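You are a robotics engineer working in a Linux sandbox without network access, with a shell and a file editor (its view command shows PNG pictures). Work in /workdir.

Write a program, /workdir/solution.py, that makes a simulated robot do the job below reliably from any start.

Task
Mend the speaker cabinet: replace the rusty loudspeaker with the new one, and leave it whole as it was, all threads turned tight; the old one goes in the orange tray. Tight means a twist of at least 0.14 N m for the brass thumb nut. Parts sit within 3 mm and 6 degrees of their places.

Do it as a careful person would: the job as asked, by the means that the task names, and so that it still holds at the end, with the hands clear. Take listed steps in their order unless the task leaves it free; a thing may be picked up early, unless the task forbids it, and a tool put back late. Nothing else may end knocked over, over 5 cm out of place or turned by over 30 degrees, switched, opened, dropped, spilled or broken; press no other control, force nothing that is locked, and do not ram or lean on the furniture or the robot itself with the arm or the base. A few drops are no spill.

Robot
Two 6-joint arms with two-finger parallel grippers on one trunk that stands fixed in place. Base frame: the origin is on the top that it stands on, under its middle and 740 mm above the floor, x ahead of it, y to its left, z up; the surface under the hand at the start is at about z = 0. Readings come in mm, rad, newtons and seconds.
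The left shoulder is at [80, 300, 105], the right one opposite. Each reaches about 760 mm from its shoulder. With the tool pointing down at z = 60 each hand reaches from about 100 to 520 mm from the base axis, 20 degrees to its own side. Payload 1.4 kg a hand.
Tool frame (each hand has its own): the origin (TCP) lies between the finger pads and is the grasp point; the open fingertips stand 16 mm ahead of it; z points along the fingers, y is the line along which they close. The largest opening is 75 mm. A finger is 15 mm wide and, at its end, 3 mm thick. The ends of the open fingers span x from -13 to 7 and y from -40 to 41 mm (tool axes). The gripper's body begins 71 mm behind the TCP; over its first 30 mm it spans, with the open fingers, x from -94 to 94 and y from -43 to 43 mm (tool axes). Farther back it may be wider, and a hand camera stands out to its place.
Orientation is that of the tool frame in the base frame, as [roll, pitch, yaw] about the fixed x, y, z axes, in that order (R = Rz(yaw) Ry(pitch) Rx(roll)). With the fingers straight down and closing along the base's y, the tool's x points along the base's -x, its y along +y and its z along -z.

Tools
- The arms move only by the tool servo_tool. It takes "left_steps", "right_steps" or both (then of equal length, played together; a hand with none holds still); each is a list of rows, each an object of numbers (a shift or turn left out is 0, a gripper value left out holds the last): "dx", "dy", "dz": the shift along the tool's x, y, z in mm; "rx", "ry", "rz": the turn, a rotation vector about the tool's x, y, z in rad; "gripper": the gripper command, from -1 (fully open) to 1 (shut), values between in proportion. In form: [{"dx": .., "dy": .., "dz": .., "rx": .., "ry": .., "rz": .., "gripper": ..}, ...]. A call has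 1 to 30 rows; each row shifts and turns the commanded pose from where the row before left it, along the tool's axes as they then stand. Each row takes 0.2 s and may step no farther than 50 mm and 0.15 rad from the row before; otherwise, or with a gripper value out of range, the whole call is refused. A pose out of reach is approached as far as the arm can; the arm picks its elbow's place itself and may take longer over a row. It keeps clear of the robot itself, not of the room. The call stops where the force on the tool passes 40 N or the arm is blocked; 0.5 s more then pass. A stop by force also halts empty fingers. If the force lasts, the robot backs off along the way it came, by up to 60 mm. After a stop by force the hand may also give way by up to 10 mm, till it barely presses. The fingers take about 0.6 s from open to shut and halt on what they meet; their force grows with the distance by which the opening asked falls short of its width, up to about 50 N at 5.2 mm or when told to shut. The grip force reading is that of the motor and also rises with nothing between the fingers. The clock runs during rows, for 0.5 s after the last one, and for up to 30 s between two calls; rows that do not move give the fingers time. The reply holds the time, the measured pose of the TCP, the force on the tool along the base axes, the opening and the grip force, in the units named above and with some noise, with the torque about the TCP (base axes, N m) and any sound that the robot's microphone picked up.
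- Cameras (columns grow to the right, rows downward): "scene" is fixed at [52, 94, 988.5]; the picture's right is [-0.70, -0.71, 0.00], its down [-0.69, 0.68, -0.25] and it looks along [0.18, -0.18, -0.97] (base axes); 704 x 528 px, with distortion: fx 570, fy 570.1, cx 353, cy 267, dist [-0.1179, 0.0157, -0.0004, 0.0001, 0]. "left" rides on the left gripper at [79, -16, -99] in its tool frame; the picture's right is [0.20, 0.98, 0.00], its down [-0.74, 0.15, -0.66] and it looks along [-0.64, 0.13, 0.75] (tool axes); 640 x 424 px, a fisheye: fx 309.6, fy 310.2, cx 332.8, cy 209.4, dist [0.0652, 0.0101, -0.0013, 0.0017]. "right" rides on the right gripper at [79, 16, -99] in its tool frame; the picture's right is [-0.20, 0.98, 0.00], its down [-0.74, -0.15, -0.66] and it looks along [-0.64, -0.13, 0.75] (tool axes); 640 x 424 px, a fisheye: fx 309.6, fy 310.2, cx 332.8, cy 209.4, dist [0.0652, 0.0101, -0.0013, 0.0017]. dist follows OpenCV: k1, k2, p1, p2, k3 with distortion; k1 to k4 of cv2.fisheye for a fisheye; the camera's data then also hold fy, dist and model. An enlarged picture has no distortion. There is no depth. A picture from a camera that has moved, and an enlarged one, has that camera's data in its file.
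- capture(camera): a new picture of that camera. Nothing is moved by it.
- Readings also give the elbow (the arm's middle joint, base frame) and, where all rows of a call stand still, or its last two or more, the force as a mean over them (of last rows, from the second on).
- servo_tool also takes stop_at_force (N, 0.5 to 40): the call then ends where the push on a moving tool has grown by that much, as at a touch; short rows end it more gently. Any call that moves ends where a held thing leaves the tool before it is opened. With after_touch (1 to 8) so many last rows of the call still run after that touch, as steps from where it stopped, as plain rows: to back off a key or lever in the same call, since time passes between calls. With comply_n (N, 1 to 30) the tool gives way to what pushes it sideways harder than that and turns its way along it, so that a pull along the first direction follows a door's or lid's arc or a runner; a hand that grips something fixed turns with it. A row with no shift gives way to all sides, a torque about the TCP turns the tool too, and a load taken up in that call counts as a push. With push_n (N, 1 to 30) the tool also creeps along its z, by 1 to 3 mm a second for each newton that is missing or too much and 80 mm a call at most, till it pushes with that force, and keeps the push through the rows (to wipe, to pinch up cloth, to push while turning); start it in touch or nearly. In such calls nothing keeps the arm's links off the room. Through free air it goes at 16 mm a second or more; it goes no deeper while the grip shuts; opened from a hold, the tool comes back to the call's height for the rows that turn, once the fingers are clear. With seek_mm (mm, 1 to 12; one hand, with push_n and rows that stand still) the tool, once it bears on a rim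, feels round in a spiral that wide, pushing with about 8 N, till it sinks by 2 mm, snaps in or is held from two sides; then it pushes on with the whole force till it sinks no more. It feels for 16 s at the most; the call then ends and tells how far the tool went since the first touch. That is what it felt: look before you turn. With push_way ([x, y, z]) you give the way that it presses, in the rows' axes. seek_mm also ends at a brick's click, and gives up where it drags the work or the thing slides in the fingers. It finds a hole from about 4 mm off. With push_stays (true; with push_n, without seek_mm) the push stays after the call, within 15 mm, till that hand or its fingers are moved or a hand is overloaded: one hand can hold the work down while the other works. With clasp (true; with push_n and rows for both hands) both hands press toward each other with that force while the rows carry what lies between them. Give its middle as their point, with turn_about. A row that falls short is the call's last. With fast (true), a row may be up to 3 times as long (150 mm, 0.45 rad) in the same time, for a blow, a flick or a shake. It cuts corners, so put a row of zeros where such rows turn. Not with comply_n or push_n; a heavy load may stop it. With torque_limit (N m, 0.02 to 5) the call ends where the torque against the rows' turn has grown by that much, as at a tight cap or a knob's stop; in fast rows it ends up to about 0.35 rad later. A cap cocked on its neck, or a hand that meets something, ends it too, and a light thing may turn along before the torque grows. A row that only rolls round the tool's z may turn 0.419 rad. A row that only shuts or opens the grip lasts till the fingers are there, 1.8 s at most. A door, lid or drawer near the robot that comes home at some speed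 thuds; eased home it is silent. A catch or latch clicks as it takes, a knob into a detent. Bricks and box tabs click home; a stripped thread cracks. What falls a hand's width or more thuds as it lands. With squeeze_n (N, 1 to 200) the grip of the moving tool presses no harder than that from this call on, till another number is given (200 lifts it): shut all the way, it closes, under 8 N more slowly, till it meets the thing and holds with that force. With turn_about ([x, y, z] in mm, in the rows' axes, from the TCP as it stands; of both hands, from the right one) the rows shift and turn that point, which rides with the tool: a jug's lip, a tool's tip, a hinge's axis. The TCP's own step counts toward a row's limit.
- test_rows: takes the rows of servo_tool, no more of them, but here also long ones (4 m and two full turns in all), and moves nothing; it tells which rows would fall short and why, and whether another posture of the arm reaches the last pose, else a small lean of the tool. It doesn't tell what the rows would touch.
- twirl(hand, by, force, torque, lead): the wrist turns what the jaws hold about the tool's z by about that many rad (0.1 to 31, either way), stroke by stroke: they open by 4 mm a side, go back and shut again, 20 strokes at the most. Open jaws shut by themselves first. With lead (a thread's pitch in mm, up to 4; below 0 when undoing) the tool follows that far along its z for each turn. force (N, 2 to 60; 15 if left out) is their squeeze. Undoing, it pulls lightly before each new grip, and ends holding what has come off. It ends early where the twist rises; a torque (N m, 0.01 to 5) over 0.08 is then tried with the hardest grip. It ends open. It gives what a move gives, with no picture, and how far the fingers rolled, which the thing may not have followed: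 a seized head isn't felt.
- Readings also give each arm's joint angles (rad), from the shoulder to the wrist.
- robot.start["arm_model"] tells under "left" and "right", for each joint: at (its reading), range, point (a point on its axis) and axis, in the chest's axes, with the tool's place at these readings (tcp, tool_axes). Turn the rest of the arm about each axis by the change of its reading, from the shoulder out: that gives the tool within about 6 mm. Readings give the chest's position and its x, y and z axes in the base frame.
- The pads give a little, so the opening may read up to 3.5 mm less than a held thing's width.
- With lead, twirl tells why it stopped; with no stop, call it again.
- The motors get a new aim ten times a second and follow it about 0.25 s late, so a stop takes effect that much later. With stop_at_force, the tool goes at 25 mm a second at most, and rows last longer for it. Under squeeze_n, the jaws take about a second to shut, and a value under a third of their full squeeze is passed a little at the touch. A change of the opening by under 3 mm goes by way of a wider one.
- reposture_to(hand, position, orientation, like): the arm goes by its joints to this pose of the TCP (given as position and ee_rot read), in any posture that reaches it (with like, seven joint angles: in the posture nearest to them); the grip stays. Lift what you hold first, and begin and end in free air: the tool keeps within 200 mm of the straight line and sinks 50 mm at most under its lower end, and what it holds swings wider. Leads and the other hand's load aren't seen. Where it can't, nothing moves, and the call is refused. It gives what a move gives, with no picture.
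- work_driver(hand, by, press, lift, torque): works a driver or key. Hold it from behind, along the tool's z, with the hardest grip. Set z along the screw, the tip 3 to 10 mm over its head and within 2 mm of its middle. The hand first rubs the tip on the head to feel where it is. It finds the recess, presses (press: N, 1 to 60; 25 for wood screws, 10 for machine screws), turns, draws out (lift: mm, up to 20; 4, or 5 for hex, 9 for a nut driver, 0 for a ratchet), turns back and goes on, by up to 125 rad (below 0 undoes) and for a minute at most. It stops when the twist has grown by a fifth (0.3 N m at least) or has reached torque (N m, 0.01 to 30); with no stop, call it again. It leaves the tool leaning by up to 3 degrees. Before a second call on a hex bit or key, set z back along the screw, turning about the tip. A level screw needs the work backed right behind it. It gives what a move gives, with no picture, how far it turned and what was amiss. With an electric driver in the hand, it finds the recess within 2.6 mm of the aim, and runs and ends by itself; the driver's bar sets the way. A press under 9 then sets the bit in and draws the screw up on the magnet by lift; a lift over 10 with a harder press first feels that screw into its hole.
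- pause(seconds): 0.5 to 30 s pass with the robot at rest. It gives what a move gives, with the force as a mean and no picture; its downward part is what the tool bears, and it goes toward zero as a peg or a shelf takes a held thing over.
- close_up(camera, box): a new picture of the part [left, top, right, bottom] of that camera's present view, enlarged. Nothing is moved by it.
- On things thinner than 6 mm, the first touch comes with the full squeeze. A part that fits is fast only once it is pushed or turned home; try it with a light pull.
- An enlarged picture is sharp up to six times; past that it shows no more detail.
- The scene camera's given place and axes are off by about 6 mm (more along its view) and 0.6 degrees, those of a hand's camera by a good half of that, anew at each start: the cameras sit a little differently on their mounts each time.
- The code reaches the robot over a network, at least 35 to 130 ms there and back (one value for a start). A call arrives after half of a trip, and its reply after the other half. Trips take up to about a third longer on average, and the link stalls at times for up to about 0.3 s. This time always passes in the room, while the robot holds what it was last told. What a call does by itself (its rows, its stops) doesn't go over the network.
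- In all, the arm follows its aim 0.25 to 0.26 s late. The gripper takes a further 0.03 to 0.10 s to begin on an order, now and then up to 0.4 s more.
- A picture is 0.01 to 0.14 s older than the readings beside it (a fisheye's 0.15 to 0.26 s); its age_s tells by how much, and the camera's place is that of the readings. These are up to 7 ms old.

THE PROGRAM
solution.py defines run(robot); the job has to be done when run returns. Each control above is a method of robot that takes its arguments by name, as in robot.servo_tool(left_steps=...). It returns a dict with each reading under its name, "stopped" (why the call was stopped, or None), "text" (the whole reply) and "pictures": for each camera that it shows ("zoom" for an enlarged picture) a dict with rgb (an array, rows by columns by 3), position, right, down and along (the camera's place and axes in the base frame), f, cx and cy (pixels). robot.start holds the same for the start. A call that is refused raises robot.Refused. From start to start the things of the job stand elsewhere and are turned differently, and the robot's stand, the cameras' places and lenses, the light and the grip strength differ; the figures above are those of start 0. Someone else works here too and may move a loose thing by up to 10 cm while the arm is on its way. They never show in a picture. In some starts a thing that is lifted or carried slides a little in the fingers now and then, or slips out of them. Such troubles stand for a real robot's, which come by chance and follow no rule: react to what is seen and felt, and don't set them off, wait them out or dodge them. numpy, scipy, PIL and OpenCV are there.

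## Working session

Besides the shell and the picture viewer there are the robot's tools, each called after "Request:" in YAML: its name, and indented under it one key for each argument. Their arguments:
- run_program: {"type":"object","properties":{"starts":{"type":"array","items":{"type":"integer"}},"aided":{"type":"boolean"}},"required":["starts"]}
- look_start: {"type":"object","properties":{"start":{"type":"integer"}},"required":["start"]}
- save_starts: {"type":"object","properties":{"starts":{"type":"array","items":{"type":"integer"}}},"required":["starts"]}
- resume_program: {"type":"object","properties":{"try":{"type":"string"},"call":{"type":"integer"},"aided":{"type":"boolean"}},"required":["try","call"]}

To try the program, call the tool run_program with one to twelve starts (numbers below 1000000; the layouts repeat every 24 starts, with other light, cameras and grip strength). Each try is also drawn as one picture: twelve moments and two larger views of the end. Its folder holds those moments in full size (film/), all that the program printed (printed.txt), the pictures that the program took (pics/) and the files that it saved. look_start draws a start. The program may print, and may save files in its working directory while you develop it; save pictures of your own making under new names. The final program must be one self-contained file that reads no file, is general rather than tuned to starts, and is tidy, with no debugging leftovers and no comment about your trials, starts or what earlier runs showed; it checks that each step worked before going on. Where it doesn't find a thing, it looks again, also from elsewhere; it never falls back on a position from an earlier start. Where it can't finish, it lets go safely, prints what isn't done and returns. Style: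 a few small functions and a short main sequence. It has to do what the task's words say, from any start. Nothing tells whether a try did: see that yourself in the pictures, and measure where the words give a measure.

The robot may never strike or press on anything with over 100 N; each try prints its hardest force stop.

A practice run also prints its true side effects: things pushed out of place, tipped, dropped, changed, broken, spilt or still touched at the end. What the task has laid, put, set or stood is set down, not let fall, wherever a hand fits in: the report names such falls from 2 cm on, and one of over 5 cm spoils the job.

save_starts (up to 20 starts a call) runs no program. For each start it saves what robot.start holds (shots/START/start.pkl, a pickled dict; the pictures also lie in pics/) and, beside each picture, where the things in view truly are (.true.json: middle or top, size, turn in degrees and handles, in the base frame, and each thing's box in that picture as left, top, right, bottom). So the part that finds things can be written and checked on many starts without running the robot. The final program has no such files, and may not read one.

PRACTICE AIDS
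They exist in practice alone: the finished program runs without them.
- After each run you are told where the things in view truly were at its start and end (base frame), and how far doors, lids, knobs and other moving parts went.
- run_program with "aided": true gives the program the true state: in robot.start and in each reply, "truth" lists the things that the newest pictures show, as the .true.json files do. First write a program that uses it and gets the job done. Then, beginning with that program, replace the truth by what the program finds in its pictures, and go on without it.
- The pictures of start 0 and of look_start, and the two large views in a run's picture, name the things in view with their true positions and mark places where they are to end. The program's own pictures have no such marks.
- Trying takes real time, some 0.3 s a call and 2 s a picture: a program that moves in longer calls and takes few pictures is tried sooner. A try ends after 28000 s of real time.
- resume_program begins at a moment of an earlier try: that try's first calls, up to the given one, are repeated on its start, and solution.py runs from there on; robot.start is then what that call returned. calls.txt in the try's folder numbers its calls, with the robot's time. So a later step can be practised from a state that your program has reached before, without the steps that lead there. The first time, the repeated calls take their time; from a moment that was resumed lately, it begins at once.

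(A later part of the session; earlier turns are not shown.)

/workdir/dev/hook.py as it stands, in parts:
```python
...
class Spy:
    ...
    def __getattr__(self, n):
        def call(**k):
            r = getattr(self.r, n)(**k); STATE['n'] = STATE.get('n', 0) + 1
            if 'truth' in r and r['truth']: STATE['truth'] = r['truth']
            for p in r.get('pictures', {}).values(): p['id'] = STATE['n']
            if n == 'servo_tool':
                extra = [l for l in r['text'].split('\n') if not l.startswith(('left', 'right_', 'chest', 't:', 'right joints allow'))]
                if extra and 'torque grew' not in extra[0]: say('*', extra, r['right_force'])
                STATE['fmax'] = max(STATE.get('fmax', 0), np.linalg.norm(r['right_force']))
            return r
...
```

```bash
cd /workdir/runs; grep "!\|\* \|tighten\| end \|Error" 024_*/trace.txt | grep -v start20 | cut -c1-250
```

```text
024_start11/trace.txt: 771.2  623  tighten 0.04 [0.14, 0.23, 0.28, 0.31, 0.22, 0.22, 0.3, 0.34]
024_start11/trace.txt: 954.5  775  tighten 0.06 [0.16, 0.15, 0.18, 0.21, 0.26, 0.28, 0.33, 0.38]
024_start11/trace.txt: 961.2  778  end fmax 16.97174121886143 real 1095 cpu 24
024_start13/trace.txt: 768.5  674  tighten 0.06 [0.15, 0.25, 0.21, 0.21, 0.26, 0.27, 0.38]
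024_start13/trace.txt: 951.3  825  tighten 0.06 [0.16, 0.29, 0.31, 0.26, 0.3, 0.35]
024_start13/trace.txt: 957.7  828  end fmax 17.270784579746223 real 1117 cpu 26
024_start15/trace.txt: 839.2  672  tighten 0.055 [0.15, 0.29, 0.23, 0.25, 0.35, 0.34]
024_start15/trace.txt:1032.5  818  tighten 0.045 [0.11, 0.28, 0.22, 0.2, 0.25, 0.3, 0.43]
024_start15/trace.txt:1039.5  821  end fmax 18.773918078014507 real 1171 cpu 26
024_start16/trace.txt: 431.9  345  ! choose_grasp there is no room to take the clamp bar
024_start16/trace.txt: 435.5  347  end fmax 15.663971399361019 real 520 cpu 16
024_start19/trace.txt: 832.4  643  tighten 0.065 [0.13, 0.19, 0.21, 0.34, 0.33, 0.37]
024_start19/trace.txt:1031.7  795  tighten 0.06 [0.17, 0.19, 0.19, 0.27, 0.32, 0.32]
024_start19/trace.txt:1038.5  798  end fmax 17.802808767158062 real 1145 cpu 23
024_start23/trace.txt: 795.7  671  tighten 0.05 [0.14, 0.17, 0.17, 0.19, 0.11, 0.25, 0.33, 0.31]
024_start23/trace.txt: 984.8  814  tighten 0.06 [0.17, 0.27, 0.17, 0.21, 0.22, 0.26, 0.28, 0.34, 0.46]
024_start23/trace.txt: 990.6  817  end fmax 20.430124816065124 real 1206 cpu 25
024_start3/trace.txt: 508.7  397  ! pick the rusty loudspeaker slipped out of the fingers
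024_start3/trace.txt: 819.3  677  tighten 0.05 [0.2, 0.21, 0.24, 0.24, 0.29, 0.35]
024_start3/trace.txt:1012.4  827  tighten 0.045 [0.17, 0.16, 0.16, 0.27, 0.25, 0.2, 0.27, 0.34, 0.36]
024_start3/trace.txt:1019.0  830  end fmax 22.900873345791858 real 1207 cpu 26
024_start4/trace.txt: 528.8  417  ! put the tray isn't where it was
024_start4/trace.txt: 532.9  424   ! line_up the tray isn't where it was
024_start4/trace.txt: 532.9  424  ! put the tray isn't where it was
024_start4/trace.txt: 840.3  703  tighten 0.06 [0.22, 0.22, 0.24, 0.18, 0.17, 0.3, 0.35, 0.34]
024_start4/trace.txt:1033.3  865  tighten 0.05 [0.15, 0.16, 0.21, 0.26, 0.29, 0.31, 0.41]
024_start4/trace.txt:1039.2  868  end fmax 19.927368115232877 real 1188 cpu 29
024_start6/trace.txt: 577.1  482    * ['stops so far: 1, the hardest at 40 N', 'stopped in row 1 (right hand): the force on the tool passed its limit at 40 N (the readings are from after the stop); the commanded pose is now the measured one'] [-1.0, 
024_start6/trace.txt: 577.9  483    * ['stops so far: 1, the hardest at 40 N'] [0.3, 0.2, -0.3]
024_start6/trace.txt: 579.1  486   * ['stops so far: 1, the hardest at 40 N'] [1.1, 1.5, -0.4]
024_start6/trace.txt: 580.8  487    * ['stops so far: 1, the hardest at 40 N'] [1.8, 1.8, 1.0]
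024_start6/trace.txt: 584.3  489   * ['stops so far: 1, the hardest at 40 N'] [-0.6, -1.2, -1.2]
024_start6/trace.txt: 586.4  490    * ['stops so far: 1, the hardest at 40 N'] [-0.5, -2.1, 0.5]
024_start6/trace.txt: 587.6  492    * ['stops so far: 1, the hardest at 40 N'] [0.7, 0.9, 1.3]
024_start6/trace.txt: 589.8  494    * ['stops so far: 1, the hardest at 40 N'] [-0.6, 0.3, 1.4]
024_start6/trace.txt: 591.1  496   * ['stops so far: 1, the hardest at 40 N'] [0.2, 1.0, -1.3]
024_start6/trace.txt: 593.0  497   * ['stops so far: 1, the hardest at 40 N'] [-0.7, 0.7, -1.2]
024_start6/trace.txt: 594.2  498   * ['stops so far: 1, the hardest at 40 N'] [0.1, 1.0, -1.3]
024_start6/trace.txt: 596.1  499   * ['stops so far: 1, the hardest at 40 N'] [0.9, -1.4, -1.6]
024_start6/trace.txt: 598.0  501    * ['stops so far: 1, the hardest at 40 N'] [0.0, 0.3, 0.5]
024_start6/trace.txt: 600.3  504    * ['stops so far: 1, the hardest at 40 N'] [0.6, 1.5, 1.1]
024_start6/trace.txt: 601.4  506    * ['stops so far: 1, the hardest at 40 N'] [0.4, 1.4, 1.3]
024_start6/trace.txt: 602.3  508    * ['stops so far: 1, the hardest at 40 N'] [-0.3, 0.5, 2.1]
024_start6/trace.txt: 603.2  510    * ['stops so far: 1, the hardest at 40 N'] [0.2, 2.0, -1.0]
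024_start6/trace.txt: 604.1  512    * ['stops so far: 1, the hardest at 40 N'] [-1.1, -4.5, -1.5]
024_start6/trace.txt: 605.0  514    * ['stops so far: 1, the hardest at 40 N'] [1.5, 0.6, 0.8]
024_start6/trace.txt: 606.0  516    * ['stops so far: 1, the hardest at 40 N'] [-0.7, -1.0, -1.0]
024_start6/trace.txt: 606.9  518    * ['stops so far: 1, the hardest at 40 N'] [-0.8, -0.8, -0.9]
024_start6/trace.txt: 607.8  520   * ['stops so far: 1, the hardest at 40 N'] [-0.7, -1.2, -1.0]
024_start6/trace.txt: 608.9  521   * ['stops so far: 1, the hardest at 40 N'] [-0.1, 0.0, 0.1]
024_start6/trace.txt: 609.9  522   * ['stops so far: 1, the hardest at 40 N'] [0.3, 0.2, 0.4]
024_start6/trace.txt: 610.9  523   * ['stops so far: 1, the hardest at 40 N'] [1.3, 4.5, 7.7]
024_start6/trace.txt: 611.9  525    * ['stops so far: 1, the hardest at 40 N'] [-0.2, 0.8, 1.1]
024_start6/trace.txt: 612.8  526    * ['stops so far: 1, the hardest at 40 N'] [-0.2, -1.8, -0.1]
024_start6/trace.txt: 614.2  527    * ['stops so far: 1, the hardest at 40 N'] [0.6, 0.9, -0.1]
024_start6/trace.txt: 615.4  530   * ['stops so far: 1, the hardest at 40 N'] [-1.3, -1.0, -1.9]
024_start6/trace.txt: 617.1  531    * ['stops so far: 1, the hardest at 40 N'] [0.5, 0.1, 0.5]
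024_start6/trace.txt: 620.0  532    * ['stops so far: 1, the hardest at 40 N'] [0.7, 0.4, 0.7]
024_start6/trace.txt: 620.8  534   * ['stops so far: 1, the hardest at 40 N'] [0.6, 1.2, 0.9]
024_start6/trace.txt: 622.1  536   * ['stops so far: 1, the hardest at 40 N'] [0.3, 2.6, 1.1]
024_start6/trace.txt: 623.0  537   * ['stops so far: 1, the hardest at 40 N'] [-1.4, -3.4, -0.5]
024_start6/trace.txt: 623.9  538   * ['stops so far: 1, the hardest at 40 N'] [-2.0, -2.9, -0.2]
024_start6/trace.txt: 625.5  539   * ['stops so far: 1, the hardest at 40 N'] [2.1, 1.7, 3.0]
024_start6/trace.txt: 628.2  540   * ['stops so far: 1, the hardest at 40 N'] [-0.7, 0.8, 0.9]
024_start6/trace.txt: 629.4  541   * ['stops so far: 1, the hardest at 40 N'] [0.1, 0.1, 0.3]
024_start6/trace.txt: 631.7  543   * ['stops so far: 1, the hardest at 40 N'] [1.5, 2.0, 1.3]
024_start6/trace.txt: 632.6  544   * ['stops so far: 1, the hardest at 40 N'] [1.3, 1.4, 0.4]
024_start6/trace.txt: 634.2  545   * ['stops so far: 1, the hardest at 40 N'] [1.0, 0.7, 1.0]
024_start6/trace.txt: 636.8  546   * ['stops so far: 1, the hardest at 40 N'] [-1.6, -0.2, -1.5]
024_start6/trace.txt: 638.0  547   * ['stops so far: 1, the hardest at 40 N'] [2.4, 3.7, 0.6]
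024_start6/trace.txt: 640.4  549   * ['stops so far: 1, the hardest at 40 N'] [-0.4, -0.6, 0.2]
024_start6/trace.txt: 642.3  550   * ['stops so far: 1, the hardest at 40 N'] [-0.8, 0.3, 2.9]
024_start6/trace.txt: 645.5  551   * ['stops so far: 1, the hardest at 40 N'] [-0.9, -0.4, -0.7]
024_start6/trace.txt: 646.7  552   * ['stops so far: 1, the hardest at 40 N'] [0.9, 2.8, 1.1]
024_start6/trace.txt: 648.9  554   * ['stops so far: 1, the hardest at 40 N'] [-1.1, -3.7, 0.4]
024_start6/trace.txt: 650.6  555   * ['stops so far: 1, the hardest at 40 N'] [3.2, 1.2, 4.1]
024_start6/trace.txt: 653.4  556   * ['stops so far: 1, the hardest at 40 N'] [-1.8, -0.5, -0.6]
024_start6/trace.txt: 654.6  557   * ['stops so far: 1, the hardest at 40 N'] [1.8, 2.8, 0.4]
024_start6/trace.txt: 656.8  559   * ['stops so far: 1, the hardest at 40 N'] [1.7, 2.5, 2.3]
024_start6/trace.txt: 658.6  560   * ['stops so far: 1, the hardest at 40 N'] [3.4, 0.9, 4.9]
024_start6/trace.txt: 662.0  561   * ['stops so far: 1, the hardest at 40 N'] [2.7, 1.4, 0.9]
024_start6/trace.txt: 663.2  562   * ['stops so far: 1, the hardest at 40 N'] [0.4, 1.0, 0.4]
024_start6/trace.txt: 665.5  564   * ['stops so far: 1, the hardest at 40 N'] [1.0, 3.0, 0.7]
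024_start6/trace.txt: 666.5  565   * ['stops so far: 1, the hardest at 40 N'] [-1.0, 0.2, -0.8]
024_start6/trace.txt: 668.1  566   * ['stops so far: 1, the hardest at 40 N'] [2.9, 1.4, 4.1]
024_start6/trace.txt: 671.2  567   * ['stops so far: 1, the hardest at 40 N'] [1.0, 1.8, 0.5]
024_start6/trace.txt: 672.3  568   * ['stops so far: 1, the hardest at 40 N'] [1.5, 1.8, -0.5]
024_start6/trace.txt: 674.6  570   * ['stops so far: 1, the hardest at 40 N'] [0.1, 0.6, 0.1]
024_start6/trace.txt: 676.4  571   * ['stops so far: 1, the hardest at 40 N'] [2.7, 3.2, 3.0]
024_start6/trace.txt: 679.0  572   * ['stops so far: 1, the hardest at 40 N'] [2.3, 2.0, 0.8]
024_start6/trace.txt: 680.2  573   * ['stops so far: 1, the hardest at 40 N'] [1.6, 2.0, 0.7]
024_start6/trace.txt: 682.4  575   * ['stops so far: 1, the hardest at 40 N'] [1.8, 2.9, 1.0]
024_start6/trace.txt: 683.3  576   * ['stops so far: 1, the hardest at 40 N'] [-0.2, -1.0, -0.6]
024_start6/trace.txt: 684.1  577   * ['stops so far: 1, the hardest at 40 N'] [-1.8, -3.7, -0.6]
024_start6/trace.txt: 685.7  578   * ['stops so far: 1, the hardest at 40 N'] [0.2, -0.4, 2.9]
024_start6/trace.txt: 688.3  579   * ['stops so far: 1, the hardest at 40 N'] [0.1, -0.3, 0.6]
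024_start6/trace.txt: 689.5  580   * ['stops so far: 1, the hardest at 40 N'] [2.0, 4.0, 0.7]
024_start6/trace.txt: 691.7  582   * ['stops so far: 1, the hardest at 40 N'] [-0.5, -0.9, 0.7]
024_start6/trace.txt: 693.5  583   * ['stops so far: 1, the hardest at 40 N'] [0.8, -0.1, 3.5]
024_start6/trace.txt: 696.3  584   * ['stops so far: 1, the hardest at 40 N'] [0.7, 0.2, -0.3]
024_start6/trace.txt: 697.5  585   * ['stops so far: 1, the hardest at 40 N'] [1.4, 1.9, 1.3]
024_start6/trace.txt: 699.7  587   * ['stops so far: 1, the hardest at 40 N'] [0.9, 1.8, 0.5]
024_start6/trace.txt: 700.6  588   * ['stops so far: 1, the hardest at 40 N'] [1.2, 2.2, 2.1]
024_start6/trace.txt: 702.2  589   * ['stops so far: 1, the hardest at 40 N'] [2.8, 3.2, 3.6]
024_start6/trace.txt: 705.3  590   * ['stops so far: 1, the hardest at 40 N'] [0.8, 0.4, 1.6]
024_start6/trace.txt: 706.5  591   * ['stops so far: 1, the hardest at 40 N'] [2.8, 3.4, 0.8]
024_start6/trace.txt: 708.7  593   * ['stops so far: 1, the hardest at 40 N'] [2.6, 2.8, 1.7]
024_start6/trace.txt: 710.5  594   * ['stops so far: 1, the hardest at 40 N'] [2.3, 2.0, 3.3]
024_start6/trace.txt: 713.1  595   * ['stops so far: 1, the hardest at 40 N'] [0.0, 0.1, 0.7]
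024_start6/trace.txt: 714.3  596   * ['stops so far: 1, the hardest at 40 N'] [1.9, 4.0, 0.2]
024_start6/trace.txt: 716.7  598   * ['stops so far: 1, the hardest at 40 N'] [0.4, 0.9, -1.0]
024_start6/trace.txt: 717.8  599   * ['stops so far: 1, the hardest at 40 N'] [1.3, 1.0, 0.1]
024_start6/trace.txt: 718.6  600   * ['stops so far: 1, the hardest at 40 N'] [1.6, 3.0, 1.3]
024_start6/trace.txt: 720.2  601   * ['stops so far: 1, the hardest at 40 N'] [2.9, 2.2, 4.6]
024_start6/trace.txt: 723.7  602   * ['stops so far: 1, the hardest at 40 N'] [0.1, 1.4, 1.3]
024_start6/trace.txt: 724.9  603   * ['stops so far: 1, the hardest at 40 N'] [1.5, 3.2, -0.4]
024_start6/trace.txt: 727.3  605   * ['stops so far: 1, the hardest at 40 N'] [0.6, 1.6, 1.3]
024_start6/trace.txt: 729.1  606   * ['stops so far: 1, the hardest at 40 N'] [1.0, 1.3, 2.4]
024_start6/trace.txt: 732.1  607   * ['stops so far: 1, the hardest at 40 N'] [0.4, 0.7, 0.7]
024_start6/trace.txt: 733.3  608   * ['stops so far: 1, the hardest at 40 N'] [0.6, 1.6, 0.6]
024_start6/trace.txt: 735.5  610   * ['stops so far: 1, the hardest at 40 N'] [0.9, 0.6, -0.7]
024_start6/trace.txt: 737.2  611   * ['stops so far: 1, the hardest at 40 N', 'stopped in row 8 (right hand): the torque grew by the amount asked; the commanded pose is now the measured one'] [-1.1, 0.3, -1.2]
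024_start6/trace.txt: 739.5  612   * ['stops so far: 1, the hardest at 40 N'] [-0.3, -0.1, -0.1]
024_start6/trace.txt: 740.7  613   * ['stops so far: 1, the hardest at 40 N'] [0.3, 0.8, 0.1]
024_start6/trace.txt: 742.5  615   * ['stops so far: 1, the hardest at 40 N'] [2.2, 3.5, 0.4]
024_start6/trace.txt: 743.4  616   * ['stops so far: 1, the hardest at 40 N'] [2.5, 3.4, 1.3]
024_start6/trace.txt: 744.8  617  * ['stops so far: 1, the hardest at 40 N'] [-2.7, -2.6, -0.8]
024_start6/trace.txt: 745.6  618  * ['stops so far: 1, the hardest at 40 N'] [0.6, -2.3, 0.5]
024_start6/trace.txt: 746.4  619  * ['stops so far: 1, the hardest at 40 N'] [0.4, -2.4, -0.2]
024_start6/trace.txt: 747.2  620  * ['stops so far: 1, the hardest at 40 N'] [0.0, -1.0, 0.1]
024_start6/trace.txt: 748.0  620  tighten 0.04 [0.17, 0.28, 0.33, 0.34]
024_start6/trace.txt: 748.0  621  * ['stops so far: 1, the hardest at 40 N'] [-0.4, 0.1, -1.6]
024_start6/trace.txt: 749.0  622   * ['stops so far: 1, the hardest at 40 N'] [-1.5, -1.1, -0.6]
024_start6/trace.txt: 750.2  623    * ['stops so far: 1, the hardest at 40 N'] [2.2, 1.2, 0.5]
024_start6/trace.txt: 754.7  625   * ['stops so far: 1, the hardest at 40 N'] [0.6, 0.2, 0.8]
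024_start6/trace.txt: 756.5  626    * ['stops so far: 1, the hardest at 40 N'] [2.3, -0.2, 1.5]
024_start6/trace.txt: 759.6  628    * ['stops so far: 1, the hardest at 40 N'] [-0.1, -1.3, 0.8]
024_start6/trace.txt: 761.7  630    * ['stops so far: 1, the hardest at 40 N'] [-0.8, -0.9, 1.6]
024_start6/trace.txt: 763.1  632   * ['stops so far: 1, the hardest at 40 N'] [0.5, -1.0, -0.2]
024_start6/trace.txt: 764.8  633   * ['stops so far: 1, the hardest at 40 N'] [-0.5, 0.2, -2.6]
024_start6/trace.txt: 766.0  634   * ['stops so far: 1, the hardest at 40 N'] [0.3, -0.1, -1.6]
024_start6/trace.txt: 768.1  635   * ['stops so far: 1, the hardest at 40 N'] [-0.5, 0.5, -2.6]
024_start6/trace.txt: 769.9  637    * ['stops so far: 1, the hardest at 40 N'] [-0.9, -1.0, -0.8]
024_start6/trace.txt: 773.7  640    * ['stops so far: 1, the hardest at 40 N'] [2.3, 1.5, 0.8]
024_start6/trace.txt: 774.7  642    * ['stops so far: 1, the hardest at 40 N'] [2.1, 2.1, 0.8]
024_start6/trace.txt: 775.6  644    * ['stops so far: 1, the hardest at 40 N'] [0.2, 0.6, -0.4]
024_start6/trace.txt: 776.5  646    * ['stops so far: 1, the hardest at 40 N'] [-0.1, 0.1, -1.1]
024_start6/trace.txt: 777.5  648    * ['stops so far: 1, the hardest at 40 N'] [0.0, 0.0, -0.8]
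024_start6/trace.txt: 778.4  650    * ['stops so far: 1, the hardest at 40 N'] [0.6, 0.7, -0.3]
024_start6/trace.txt: 779.3  652    * ['stops so far: 1, the hardest at 40 N'] [1.5, 2.3, 0.7]
024_start6/trace.txt: 780.2  654    * ['stops so far: 1, the hardest at 40 N'] [-0.9, 0.4, -1.0]
024_start6/trace.txt: 781.1  656    * ['stops so far: 1, the hardest at 40 N'] [3.2, 0.8, 0.5]
024_start6/trace.txt: 782.0  658   * ['stops so far: 1, the hardest at 40 N'] [-0.3, -1.0, 1.0]
024_start6/trace.txt: 783.1  659   * ['stops so far: 1, the hardest at 40 N'] [-0.2, -0.1, 1.0]
024_start6/trace.txt: 784.1  660   * ['stops so far: 1, the hardest at 40 N'] [0.6, 0.7, 0.4]
024_start6/trace.txt: 785.1  661   * ['stops so far: 1, the hardest at 40 N'] [3.9, 2.8, 8.3]
024_start6/trace.txt: 786.1  663    * ['stops so far: 1, the hardest at 40 N'] [1.2, 1.1, 3.6]
024_start6/trace.txt: 787.0  664    * ['stops so far: 1, the hardest at 40 N'] [0.5, -0.9, -0.4]
024_start6/trace.txt: 788.2  665    * ['stops so far: 1, the hardest at 40 N'] [0.6, 0.5, -2.0]
024_start6/trace.txt: 789.5  668   * ['stops so far: 1, the hardest at 40 N'] [-1.7, -0.5, -1.0]
024_start6/trace.txt: 790.9  669    * ['stops so far: 1, the hardest at 40 N'] [2.0, 2.3, 0.6]
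024_start6/trace.txt: 794.3  670    * ['stops so far: 1, the hardest at 40 N'] [0.4, 0.0, -1.3]
024_start6/trace.txt: 795.1  672    * ['stops so far: 1, the hardest at 40 N'] [1.4, 0.4, -0.4]
024_start6/trace.txt: 796.0  674   * ['stops so far: 1, the hardest at 40 N'] [-0.5, -0.6, 1.8]
024_start6/trace.txt: 797.4  676   * ['stops so far: 1, the hardest at 40 N'] [0.1, -0.3, 0.4]
024_start6/trace.txt: 799.1  677   * ['stops so far: 1, the hardest at 40 N'] [2.1, 0.8, 2.6]
024_start6/trace.txt: 801.7  678   * ['stops so far: 1, the hardest at 40 N'] [0.0, 0.4, 1.5]
024_start6/trace.txt: 802.9  679   * ['stops so far: 1, the hardest at 40 N'] [2.1, 2.9, 0.7]
024_start6/trace.txt: 805.1  681   * ['stops so far: 1, the hardest at 40 N'] [-0.9, -2.2, 0.1]
024_start6/trace.txt: 806.0  682   * ['stops so far: 1, the hardest at 40 N'] [0.8, 1.2, 1.0]
024_start6/trace.txt: 806.9  683   * ['stops so far: 1, the hardest at 40 N'] [-1.5, -0.8, -0.5]
024_start6/trace.txt: 807.8  684   * ['stops so far: 1, the hardest at 40 N'] [-1.4, -2.0, -0.8]
024_start6/trace.txt: 808.5  685   * ['stops so far: 1, the hardest at 40 N'] [1.1, -0.1, 0.2]
024_start6/trace.txt: 810.1  686   * ['stops so far: 1, the hardest at 40 N'] [0.8, 0.1, 0.2]
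024_start6/trace.txt: 812.9  687   * ['stops so far: 1, the hardest at 40 N'] [0.8, 0.1, -0.2]
024_start6/trace.txt: 814.1  688   * ['stops so far: 1, the hardest at 40 N'] [1.8, 1.5, 0.8]
024_start6/trace.txt: 816.6  690   * ['stops so far: 1, the hardest at 40 N'] [0.9, 1.1, -0.4]
024_start6/trace.txt: 817.6  691   * ['stops so far: 1, the hardest at 40 N'] [-0.1, 0.1, 0.5]
024_start6/trace.txt: 819.1  692   * ['stops so far: 1, the hardest at 40 N'] [3.1, 1.5, 1.0]
024_start6/trace.txt: 822.5  693   * ['stops so far: 1, the hardest at 40 N'] [-0.2, -1.2, 0.5]
024_start6/trace.txt: 823.6  694   * ['stops so far: 1, the hardest at 40 N'] [2.3, 0.7, 1.2]
024_start6/trace.txt: 826.1  696   * ['stops so far: 1, the hardest at 40 N'] [1.9, 2.2, 0.9]
024_start6/trace.txt: 827.9  697   * ['stops so far: 1, the hardest at 40 N'] [0.7, -0.1, 3.9]
024_start6/trace.txt: 830.9  698   * ['stops so far: 1, the hardest at 40 N'] [2.3, 0.3, 0.0]
024_start6/trace.txt: 831.9  699   * ['stops so far: 1, the hardest at 40 N'] [3.2, 1.0, 1.0]
024_start6/trace.txt: 834.1  701   * ['stops so far: 1, the hardest at 40 N'] [0.0, -0.4, 0.9]
024_start6/trace.txt: 835.8  702   * ['stops so far: 1, the hardest at 40 N'] [2.4, 0.5, 3.7]
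024_start6/trace.txt: 838.5  703   * ['stops so far: 1, the hardest at 40 N'] [0.1, -0.1, 1.2]
024_start6/trace.txt: 839.6  704   * ['stops so far: 1, the hardest at 40 N'] [1.1, 1.3, 0.4]
024_start6/trace.txt: 841.9  706   * ['stops so far: 1, the hardest at 40 N'] [0.3, 3.4, 0.7]
024_start6/trace.txt: 842.8  707   * ['stops so far: 1, the hardest at 40 N'] [1.9, 1.9, 0.6]
024_start6/trace.txt: 844.4  708   * ['stops so far: 1, the hardest at 40 N'] [-2.9, -1.5, -0.3]
024_start6/trace.txt: 847.8  709   * ['stops so far: 1, the hardest at 40 N'] [1.1, 0.1, -0.5]
024_start6/trace.txt: 849.0  710   * ['stops so far: 1, the hardest at 40 N'] [1.8, 1.6, 0.9]
024_start6/trace.txt: 851.2  712   * ['stops so far: 1, the hardest at 40 N'] [1.7, 2.0, 1.9]
024_start6/trace.txt: 853.1  713   * ['stops so far: 1, the hardest at 40 N'] [2.1, 0.7, 1.7]
024_start6/trace.txt: 856.3  714   * ['stops so far: 1, the hardest at 40 N'] [2.4, 1.1, 1.0]
024_start6/trace.txt: 857.5  715   * ['stops so far: 1, the hardest at 40 N'] [1.9, 2.9, 0.3]
024_start6/trace.txt: 859.9  717   * ['stops so far: 1, the hardest at 40 N'] [1.2, 1.8, 1.4]
024_start6/trace.txt: 860.8  718   * ['stops so far: 1, the hardest at 40 N'] [2.2, 1.5, 0.2]
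024_start6/trace.txt: 862.4  719   * ['stops so far: 1, the hardest at 40 N'] [2.1, 2.1, 2.7]
024_start6/trace.txt: 865.5  720   * ['stops so far: 1, the hardest at 40 N'] [1.5, 0.6, 0.0]
024_start6/trace.txt: 867.2  721   * ['stops so far: 1, the hardest at 40 N'] [-0.2, 0.0, 1.0]
024_start6/trace.txt: 869.4  723   * ['stops so far: 1, the hardest at 40 N'] [1.4, 2.7, 1.8]
024_start6/trace.txt: 871.1  724   * ['stops so far: 1, the hardest at 40 N'] [2.1, 1.3, 3.1]
024_start6/trace.txt: 874.1  725   * ['stops so far: 1, the hardest at 40 N'] [1.1, 0.7, -0.2]
024_start6/trace.txt: 875.4  726   * ['stops so far: 1, the hardest at 40 N'] [1.3, 1.1, 0.9]
024_start6/trace.txt: 877.6  728   * ['stops so far: 1, the hardest at 40 N'] [1.0, 2.6, 1.5]
024_start6/trace.txt: 878.5  729   * ['stops so far: 1, the hardest at 40 N'] [2.0, 2.7, 1.8]
024_start6/trace.txt: 880.1  730   * ['stops so far: 1, the hardest at 40 N'] [3.3, 2.7, 3.0]
024_start6/trace.txt: 883.1  731   * ['stops so far: 1, the hardest at 40 N'] [1.1, 0.9, -0.2]
024_start6/trace.txt: 884.3  732   * ['stops so far: 1, the hardest at 40 N'] [-0.7, 0.1, -1.3]
024_start6/trace.txt: 886.7  734   * ['stops so far: 1, the hardest at 40 N'] [3.0, 2.6, 0.7]
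024_start6/trace.txt: 887.6  735   * ['stops so far: 1, the hardest at 40 N'] [-1.2, -0.9, 0.4]
024_start6/trace.txt: 889.2  736   * ['stops so far: 1, the hardest at 40 N'] [2.3, 1.7, 1.3]
024_start6/trace.txt: 891.9  737   * ['stops so far: 1, the hardest at 40 N'] [1.4, 1.5, 1.1]
024_start6/trace.txt: 893.0  738   * ['stops so far: 1, the hardest at 40 N'] [1.4, 1.1, -0.1]
024_start6/trace.txt: 895.4  740   * ['stops so far: 1, the hardest at 40 N'] [0.9, 1.3, 0.9]
024_start6/trace.txt: 896.3  741   * ['stops so far: 1, the hardest at 40 N'] [0.7, -0.1, -1.5]
024_start6/trace.txt: 897.9  742   * ['stops so far: 1, the hardest at 40 N'] [-0.7, 1.7, 0.5]
024_start6/trace.txt: 900.9  743   * ['stops so far: 1, the hardest at 40 N'] [-0.9, 0.1, 0.8]
024_start6/trace.txt: 902.1  744   * ['stops so far: 1, the hardest at 40 N'] [1.7, 1.2, 0.4]
024_start6/trace.txt: 904.5  746   * ['stops so far: 1, the hardest at 40 N'] [1.0, 1.3, 0.5]
024_start6/trace.txt: 905.5  747   * ['stops so far: 1, the hardest at 40 N'] [0.4, -0.5, 0.3]
024_start6/trace.txt: 907.0  748   * ['stops so far: 1, the hardest at 40 N'] [1.3, 2.5, 3.0]
024_start6/trace.txt: 910.0  749   * ['stops so far: 1, the hardest at 40 N'] [1.3, 1.3, 1.4]
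024_start6/trace.txt: 911.2  750   * ['stops so far: 1, the hardest at 40 N'] [2.6, 1.5, 0.3]
024_start6/trace.txt: 913.7  752   * ['stops so far: 1, the hardest at 40 N'] [-1.3, -0.5, -0.3]
024_start6/trace.txt: 915.4  753   * ['stops so far: 1, the hardest at 40 N', 'stopped in row 7 (right hand): the torque grew by the amount asked; the commanded pose is now the measured one'] [-0.2, 0.2, 0.0]
024_start6/trace.txt: 917.8  754   * ['stops so far: 1, the hardest at 40 N'] [-1.1, -2.1, -0.3]
024_start6/trace.txt: 919.0  755   * ['stops so far: 1, the hardest at 40 N'] [1.3, 0.5, 0.7]
024_start6/trace.txt: 920.8  757   * ['stops so far: 1, the hardest at 40 N'] [1.8, 1.3, -0.1]
024_start6/trace.txt: 921.8  758   * ['stops so far: 1, the hardest at 40 N'] [2.2, 1.1, 1.2]
024_start6/trace.txt: 923.2  759  * ['stops so far: 1, the hardest at 40 N'] [-1.4, -2.9, 0.7]
024_start6/trace.txt: 924.0  760  * ['stops so far: 1, the hardest at 40 N'] [-0.4, -1.0, 0.5]
024_start6/trace.txt: 924.8  761  * ['stops so far: 1, the hardest at 40 N'] [-0.6, -3.2, 1.4]
024_start6/trace.txt: 925.6  762  * ['stops so far: 1, the hardest at 40 N'] [0.6, 0.2, 0.1]
024_start6/trace.txt: 926.4  763  * ['stops so far: 1, the hardest at 40 N'] [-0.8, -2.8, -0.5]
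024_start6/trace.txt: 927.2  764  * ['stops so far: 1, the hardest at 40 N'] [-2.1, -4.5, -4.2]
024_start6/trace.txt: 928.0  765  * ['stops so far: 1, the hardest at 40 N'] [0.0, -3.0, 0.2]
024_start6/trace.txt: 928.8  765  tighten 0.05 [0.16, 0.16, 0.27, 0.25, 0.29, 0.3, 0.31]
024_start6/trace.txt: 928.8  766  * ['stops so far: 1, the hardest at 40 N'] [2.0, 1.2, -0.3]
024_start6/trace.txt: 930.0  767  * ['stops so far: 1, the hardest at 40 N'] [0.0, -0.3, -0.2]
024_start6/trace.txt: 931.2  768   * ['stops so far: 1, the hardest at 40 N'] [-0.5, -0.1, -1.6]
024_start6/trace.txt: 935.1  768  end fmax 21.75453975610608 real 1088 cpu 24
024_start8/trace.txt: 769.2  659  tighten 0.055 [0.23, 0.24, 0.29, 0.24, 0.26, 0.3, 0.32, 0.37]
024_start8/trace.txt: 951.8  812  tighten 0.055 [0.1, 0.16, 0.18, 0.31, 0.34, 0.37]
024_start8/trace.txt: 958.5  815  end fmax 15.49612854876985 real 1115 cpu 25
024_start9/trace.txt: 752.6  644  tighten 0.055 [0.15, 0.23, 0.22, 0.23, 0.37, 0.39]
024_start9/trace.txt: 934.6  793  tighten 0.045 [0.2, 0.28, 0.3, 0.27, 0.3]
024_start9/trace.txt: 941.4  796  end fmax 21.99568139431011 real 1135 cpu 26
```

```bash
cd /workdir/runs; awk '/parking/{f=1} f' 024_start20/trace.txt | cut -c1-230 | head -75
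```

```text
 204.8  142  < parking nut = Place[ 208.  -192.     0.   -89.4] 
 204.8  142  > find nut
 209.5  144   < travel [ 331.1 -129.7  115.  -147.9] = None [0.02 0.23 1.17] 
 209.5  145   < spot cabinet  0 = True [0.85] [ 332.2 -190.8    0.2  -89.3] true [332.0, -189.0, 36.0] -89.0 tilt 0
 209.5  145   < spot nut  150 = True [0.77] [ 331.5 -130.8   63.2  -89.3] true [331.0, -129.0, 69.0] 103.0 tilt 0
 209.5  145  < choose_grasp nut Place[ 208.  -192.     0.   -89.4] = [  0.   -0.   17.5 -67.5] lean 0.00 room 25
 209.5  145  > pick nut [  0.   -0.   17.5 -67.5]
 212.4  147   < travel [ 331.5 -130.8   80.7 -156.8] = None [-0.35  0.37 -0.01] 
 212.4  148   < spot nut  = True [0.99] [ 330.5 -131.    63.2  -89.3] true [331.0, -129.0, 69.0] 103.0 tilt 0
 213.4  150    < spot nut  = True [1.0] [ 330.5 -131.2   63.2  -89.3] true [331.0, -129.0, 69.0] 103.0 tilt 0
 213.4  150   < line_up nut [  0.   -0.   37.5 -67.5] 2 = None [-0.83 -0.31  0.01 -0.06 -0.03  0.33]
 214.8  152    < spot nut  = True [0.83] [ 330.5 -130.2   63.2  -89.3] true [331.0, -129.0, 69.0] 103.0 tilt 0
 215.8  154    < spot nut  = True [0.93] [ 330.4 -129.8   63.2  -89.3] true [331.0, -129.0, 69.0] 103.0 tilt 0
 215.8  154   < line_up nut [  0.   -0.   17.5 -67.5] 1 = None [-0.79  0.15  0.33  0.11 -0.15 -0.07]
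 218.8  157   < spot cabinet  = True [0.85] [ 330.9 -190.2    0.7  -88.9] true [332.0, -189.0, 36.0] -89.0 tilt 0
 220.9  159   < spot cabinet  = True [0.87] [ 330.7 -190.     0.8  -88.9] true [332.0, -189.0, 36.0] -89.0 tilt 0
 220.9  159  < pick nut [  0.   -0.   17.5 -67.5] = None F [0.1, -0.7, -1.9] Mz 0.01 w 20.5 
 220.9  159  > put Place[ 208.  -192.     0.   -89.4]
 221.9  161   < check_hold = 0.35 [0.89] [ 0.67 -0.02 17.52] tilt [ 1.11 -0.05]
 221.9  162    * ['heard: thud', 'stopped in row 21 (right hand): the held thing left the tool; the commanded pose is now the measured one'] [-0.2, 0.9, 0.1]
 227.9  162   ! travel the thumb nut slipped out of the fingers
 227.9  162  ! put the thumb nut slipped out of the fingers
 229.3  163  > find nut
 235.1  165   < travel [ 207.8 -192.2  115.  -143.9] = None [1.23 0.22 0.14] 
 235.1  166   < spot nut  150 = True [0.02, 0.93, 0.78] [ 237.7 -212.6   -0.    45.1] true [239.0, -210.0, 7.0] -123.0 tilt 180
 236.7  167   < travel [ 237.7 -212.6  115.  -153.8] = None [-0.03  1.43 -0.07] 
 236.7  168   < spot cabinet  0 = True [0.68] [ 331.9 -190.8   -0.1  -89.2] true [332.0, -189.0, 36.0] -89.0 tilt 0
 236.7  168   < spot nut  150 = True [0.99] [ 238.5 -212.2   -0.    45.1] true [239.0, -210.0, 7.0] -123.0 tilt 180
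 236.7  168  < parking nut = Place[ 208.  -192.     0.   -89.2] 
 236.7  168  > find nut
 239.2  170   < travel [ 238.5 -212.2  115.  -153.8] = None [-0.67 -0.09 -0.37] 
 239.2  171   < spot cabinet  0 = True [0.67] [ 331.3 -189.7   -0.5  -89. ] true [332.0, -189.0, 36.0] -89.0 tilt 0
 239.2  171   < spot nut  150 = True [0.97] [ 238.  -211.4   -0.    45.1] true [239.0, -210.0, 7.0] -123.0 tilt 180
 239.2  171  < choose_grasp nut Place[ 208.  -192.     0.   -89.2] = [ -0.    0.   17.5 157.5] lean 0.00 room -0
 239.2  171  > pick nut [ -0.    0.   17.5 157.5]
 243.1  173   < travel [ 238.  -211.4   17.5 -157.4] = None [-0.49  0.01  0.23] 
 243.1  174   < spot nut  = True [0.99] [ 237.9 -212.3   -0.    45.1] true [239.0, -210.0, 7.0] -123.0 tilt 180
 245.3  176    < spot nut  = True [0.71, 0.71, 0.49] [ 237.7 -212.1   -0.    45.1] true [239.0, -210.0, 7.0] -123.0 tilt 180
 245.3  176   < line_up nut [ -0.    0.   37.5 157.5] 2 = None [ 0.42 -0.28 -1.23  0.06  0.01  0.03]
 246.7  178    < spot nut  = True [0.6, 0.62, 0.39] [ 231.9 -214.     0.    45.1] true [239.0, -210.0, 7.0] -123.0 tilt 180
 246.7  178   ! line_up the thumb nut has moved
 246.7  178  ! pick the thumb nut has moved
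 249.3  179  > find nut
 253.6  181   < travel [ 231.9 -214.   115.   160.7] = None [-11.8    3.16  14.7 ] 
 253.6  182   < spot nut  150 = True [0.31, 0.99, 0.69] [ 238.  -211.2   -0.    45.1] true [239.0, -210.0, 7.0] -123.0 tilt 180
 253.6  182  < parking nut = Place[ 208. -188.    0.  -89.] 
 253.6  182  > find nut
 256.1  184   < travel [ 238.  -211.2  115.   160.7] = None [ 0.06  1.28 -0.25] 
 256.1  185   < spot cabinet  0 = True [0.89] [ 330.7 -189.3   -0.1  -88.9] true [332.0, -190.0, 36.0] -89.0 tilt 0
 256.1  185   < spot nut  150 = True [0.98] [ 237.6 -210.5   -0.    45.1] true [239.0, -210.0, 7.0] -123.0 tilt 180
 256.1  185  < choose_grasp nut Place[ 208. -188.    0.  -89.] = [ -0.    0.   17.5 112.5] lean 0.00 room -0
 256.1  185  > pick nut [ -0.    0.   17.5 112.5]
 260.2  187   < travel [ 237.6 -210.5   17.5  157.6] = None [ 0.84  0.8  -0.85] 
 260.2  188   < spot nut  = True [0.93] [ 237.8 -211.1    0.    45.1] true [239.0, -210.0, 7.0] -123.0 tilt 180
 262.3  190    < spot nut  = True [0.85] [ 237.3 -209.9   -0.    45.1] true [239.0, -210.0, 7.0] -123.0 tilt 180
 262.3  190   < line_up nut [ -0.    0.   37.5 112.5] 2 = None [-0.04  0.42 -1.54 -0.05 -0.11 -0.21]
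 263.7  192    < spot nut  = True [0.51, 0.6, 0.4] [ 232.  -209.8   -0.    45.1] true [239.0, -210.0, 7.0] -123.0 tilt 180
 263.7  193    * ['stops so far: 1, the hardest at 50 N', 'stopped in row 2 (right hand): the force on the tool passed its limit at 50 N (the readings are from after the stop); the commanded pose is now the measured one'] [1.3, -0
 264.9  194    < spot nut  = False [0.42, 0.58, 0.44] [ 232.  -209.8   -0.    45.1] true [239.0, -210.0, 7.0] -123.0 tilt 180
 264.9  194   ! line_up the thumb nut isn't where it was
 264.9  194  ! pick the thumb nut isn't where it was
 264.9  195  * ['stops so far: 1, the hardest at 50 N'] [-1.6, -3.2, 4.0]
 266.4  195  > find nut
 266.4  196   * ['stops so far: 1, the hardest at 50 N'] [-0.7, -0.5, 1.9]
 268.0  197    * ['stops so far: 1, the hardest at 50 N'] [1.5, 1.4, 1.0]
 272.7  197   < travel [ 232.  -209.8  115.  -106.5] = None [-7.13 -3.25  2.33] 
 272.7  198   < spot nut  150 = True [1.0] [ 238.5 -211.7   -0.    45.1] true [239.0, -210.0, 7.0] -123.0 tilt 180
 272.7  198  < parking nut = Place[ 204.  -188.     0.   -88.9] 
 272.7  198  > find nut
 272.7  199   * ['stops so far: 1, the hardest at 50 N'] [2.4, 1.8, 1.9]
 273.9  200    * ['stops so far: 1, the hardest at 50 N'] [-2.2, -1.1, -1.8]
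 275.1  200   < travel [ 238.5 -211.7  115.  -107.8] = None [ 1.47 -0.48  0.46] 
 275.1  201   < spot cabinet  0 = True [0.76] [ 332.4 -190.1   -0.9  -89. ] true [332.0, -189.0, 36.0] -89.0 tilt 0
 275.1  201   < spot nut  150 = True [0.94] [ 238.6 -212.6   -0.    45.1] true [239.0, -210.0, 7.0] -123.0 tilt 180
 275.1  201  < choose_grasp nut Place[ 204.  -188.     0.   -88.9] = [  -0.    -0.    17.5 -135. ] lean 0.00 room -0
```

View /workdir/runs/024_start20/film.png

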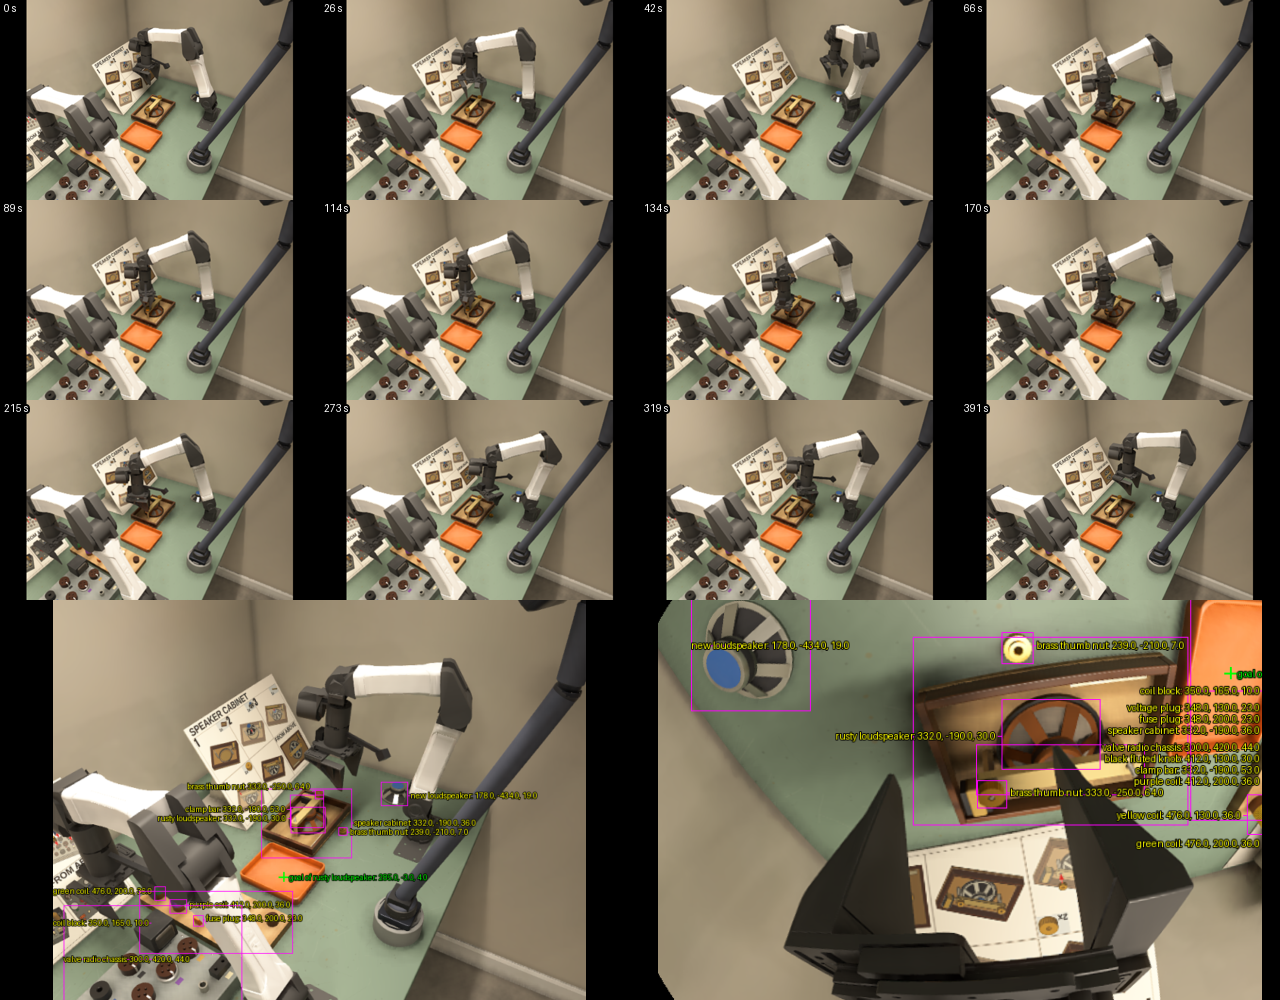

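```bash
cd /workdir/dev; sed -i "s/if not l.startswith(('left', 'right_', 'chest', 't:', 'right joints allow'))/if not l.startswith(('left', 'right_', 'chest', 't:', 'right joints allow', 'stops so far'))/" hook.py; cd ../runs; f(){ grep -v "stops so far.*N'\] " $1/trace.txt | awk -v a=$2 -v b=$3 '{n=substr($0,7,5)+0} n>=a&&n<=b' | cut -c1-${4:-175}; }; echo == 6; f 024_start6 472 486 330| grep -v "spot\|line_up"; echo == 4; f 024_start4 412 452 | grep -v "travel\|line_up\|lower"; echo == 15; grep -B3 -A1 "False" 024_start15/trace.txt | tail -5 | cut -c1-170; echo == 19;  grep -A22 "===== bring bar" 024_start19/trace.txt | tail -9 | cut -c1-250; echo == 16; tail -9 024_start16/trace.txt | cut -c1-150
```

```text
== 6
 576.2  479   lower [-0.7 -0.5 21.5]0.9 [ 0.1 -0.5 19.2]0.2 [ 0.3  0.2 16.3]1.1 [-0.4  0.1 12.3]0.9 [-0.1 -0.4  9.2]0.5 [0.4 0.4 7.1]1.0 [-0.2 -0.2  3.6]0.8 [-0.1  0.3  0.6]1.0 [ 0.3 -0.2 -0.2]6.0 [-0.3 -0.4 -1.1]21.4
 576.2  480   > let_go
 577.1  482    * ['stops so far: 1, the hardest at 40 N', 'stopped in row 1 (right hand): the force on the tool passed its limit at 40 N (the readings are from after the stop); the commanded pose is now the measured one'] [-1.0, -1.7, 0.6]
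 579.1  485  ===== put_on nut -60.0
 579.1  485  > find nut
== 4
 523.0  413   < spot cabinet  = True [0.95] [ 409.4 -122.6    1.6  -90.7] true [410.0, -122.0, 36.0] -91.0 tilt 0
 523.0  413  < pick rusty [  0.   -0.   37.  -67.5] = None F [-1.2, -1.1, -3.5] Mz -0.04 w 43.2 
 523.0  413  > put Place[0. 0. 4. 0.]
 524.8  415   < check_hold = 0.55 [0.79] [ 0.38 -0.05 35.85] tilt [0.46 0.13]
 528.8  417   < spot tray  = False [0.55] [284.3  97.5   3.7 -89.9] true [285.0, 97.0, 13.0] -90.0 tilt 0
 528.8  417  ! put the tray isn't where it was
 528.8  417  > put Place[0. 0. 4. 0.]
 529.8  419   < check_hold = 0.06 [0.86] [ 0.42 -0.05 35.8 ] tilt [0.5  0.11]
 531.6  421   < spot tray  = True [0.92] [284.5  96.    3.3 -90.3] true [285.0, 97.0, 13.0] -90.0 tilt 0
 531.6  422   < check_hold = 0.02 [0.85] [ 0.42 -0.05 35.78] tilt [0.58 0.1 ]
 532.9  424    < spot tray  = False [0.55] [284.5  96.    3.3 -90.3] true [285.0, 97.0, 13.0] -90.0 tilt 0
 532.9  424  ! put the tray isn't where it was
 532.9  424  > put Place[0. 0. 4. 0.]
 533.9  426   < check_hold = 0.01 [0.86] [ 0.41 -0.05 35.79] tilt [0.58 0.1 ]
 535.7  428   < spot tray  = True [0.88] [284.6  96.5   3.4 -90.4] true [285.0, 97.0, 13.0] -90.0 tilt 0
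 535.7  429   < check_hold = 0.02 [0.85] [ 0.42 -0.04 35.79] tilt [0.56 0.09]
 537.2  431    < spot tray  = True [0.88] [284.8  96.7   3.3 -90.2] true [285.0, 97.0, 13.0] -90.0 tilt 0
 539.5  433    < spot tray  = True [1.0] [284.5  97.4   4.4 -89.9] true [285.0, 97.0, 13.0] -90.0 tilt 0
 545.9  440   < spot tray  = True [1.0] [283.6  97.5   1.9 -89.7] true [285.0, 97.0, 12.0] -90.0 tilt 0
 545.9  440   > let_go
 550.3  444  < spot tray  = True [0.99] [284.3  97.    5.1 -90. ] true [285.0, 96.0, 13.0] -90.0 tilt 0
 550.3  445  < spot rusty  = False [0.86, 0.3, 0.86, 0.87] [285.3  97.5   9.5 -90.1] true [286.0, 97.0, 23.0] -90.0 tilt 0
 551.9  446  > find rusty
 561.2  450   < spot rusty  150 = True [0.89, 0.88, 0.89, 0.88] [285.9  97.6   7.7 -90.1] true [286.0, 97.0, 23.0] -90.0 tilt 0
 561.2  450  ===== bring new Place[ 0.   0.  12.1  0. ]
 561.2  450  > find new
== 15
 539.4  416   < spot tray  = True [1.0] [280.7  97.9   2.2 -89.4] true [285.0, 97.0, 12.0] -90.0 tilt 0
 539.4  416   > let_go
 543.4  420  < spot tray  = True [1.0] [281.6  98.3   4.4 -89.5] true [285.0, 97.0, 13.0] -90.0 tilt 0
 543.4  421  < spot rusty  = False [0.82, 0.35, 0.82, 0.82] [ 281.5   98.8    8.9 -134.6] true [285.0, 98.0, 23.0] -135.0 tilt 0
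 545.2  422  > find rusty
== 19
 618.5  481  < pick bar [ 0.  -0.  17.5 -0. ] = None F [0.3, -1.3, -2.2] Mz 0.01 w 19.2 
 618.5  481  > put Place[ 0.   0.  49.3  0. ]
 620.3  483   < check_hold = 0.33 [0.77] [-0.56 -0.2  16.83] tilt [-0.04  0.02]
 624.6  484   < travel [ 272.6 -292.6   66.4  -92.4] = None [ 1.09 -0.91 -0.94] 
 624.6  485   < spot cabinet  = True [0.9] [ 272.6 -292.    -0.1  -92.6] true [272.0, -292.0, 36.0] -93.0 tilt 0
 624.6  486   < check_hold = 0.76 [0.76] [-0.43 -0.02 16.1 ] tilt [-0.57 -0.  ]
 625.8  488    < spot cabinet  = True [0.9] [ 273.  -292.2   -0.4  -92.8] true [272.0, -292.0, 36.0] -93.0 tilt 0
 625.8  488   < line_up cabinet [ 0.6 -0.  95.1  0.2] 2 = None [ 0.63  0.99 -0.51  0.31 -0.33 -0.05]
 626.9  490    < spot cabinet  = True [0.92] [ 273.1 -291.8   -0.2  -92.7] true [272.0, -292.0, 36.0] -93.0 tilt 0
== 16
 427.1  342  ===== park bar
 427.1  342  < parking bar = Place[ 264.  -264.     0.    15.1] 
 427.1  342  > find bar
 431.9  344   < travel [ 209.9 -118.5  115.  -129.6] = None [0.42 0.75 0.01] 
 431.9  345   < spot cabinet  0 = True [0.8] [ 210.2 -117.1    0.1  -75. ] true [212.0, -116.0, 36.0] -76.0 tilt 0
 431.9  345   < spot bar  150 = True [0.92] [ 209.9 -117.1   49.9  -74.9] true [212.0, -116.0, 54.0] -76.0 tilt 0
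 431.9  345  ! choose_grasp there is no room to take the clamp bar
 435.5  347  < travel [ 250. -250.  150.  180.] = None [-0.63 -2.4   0.06] 
 435.5  347  end fmax 15.663971399361019 real 520 cpu 16
```

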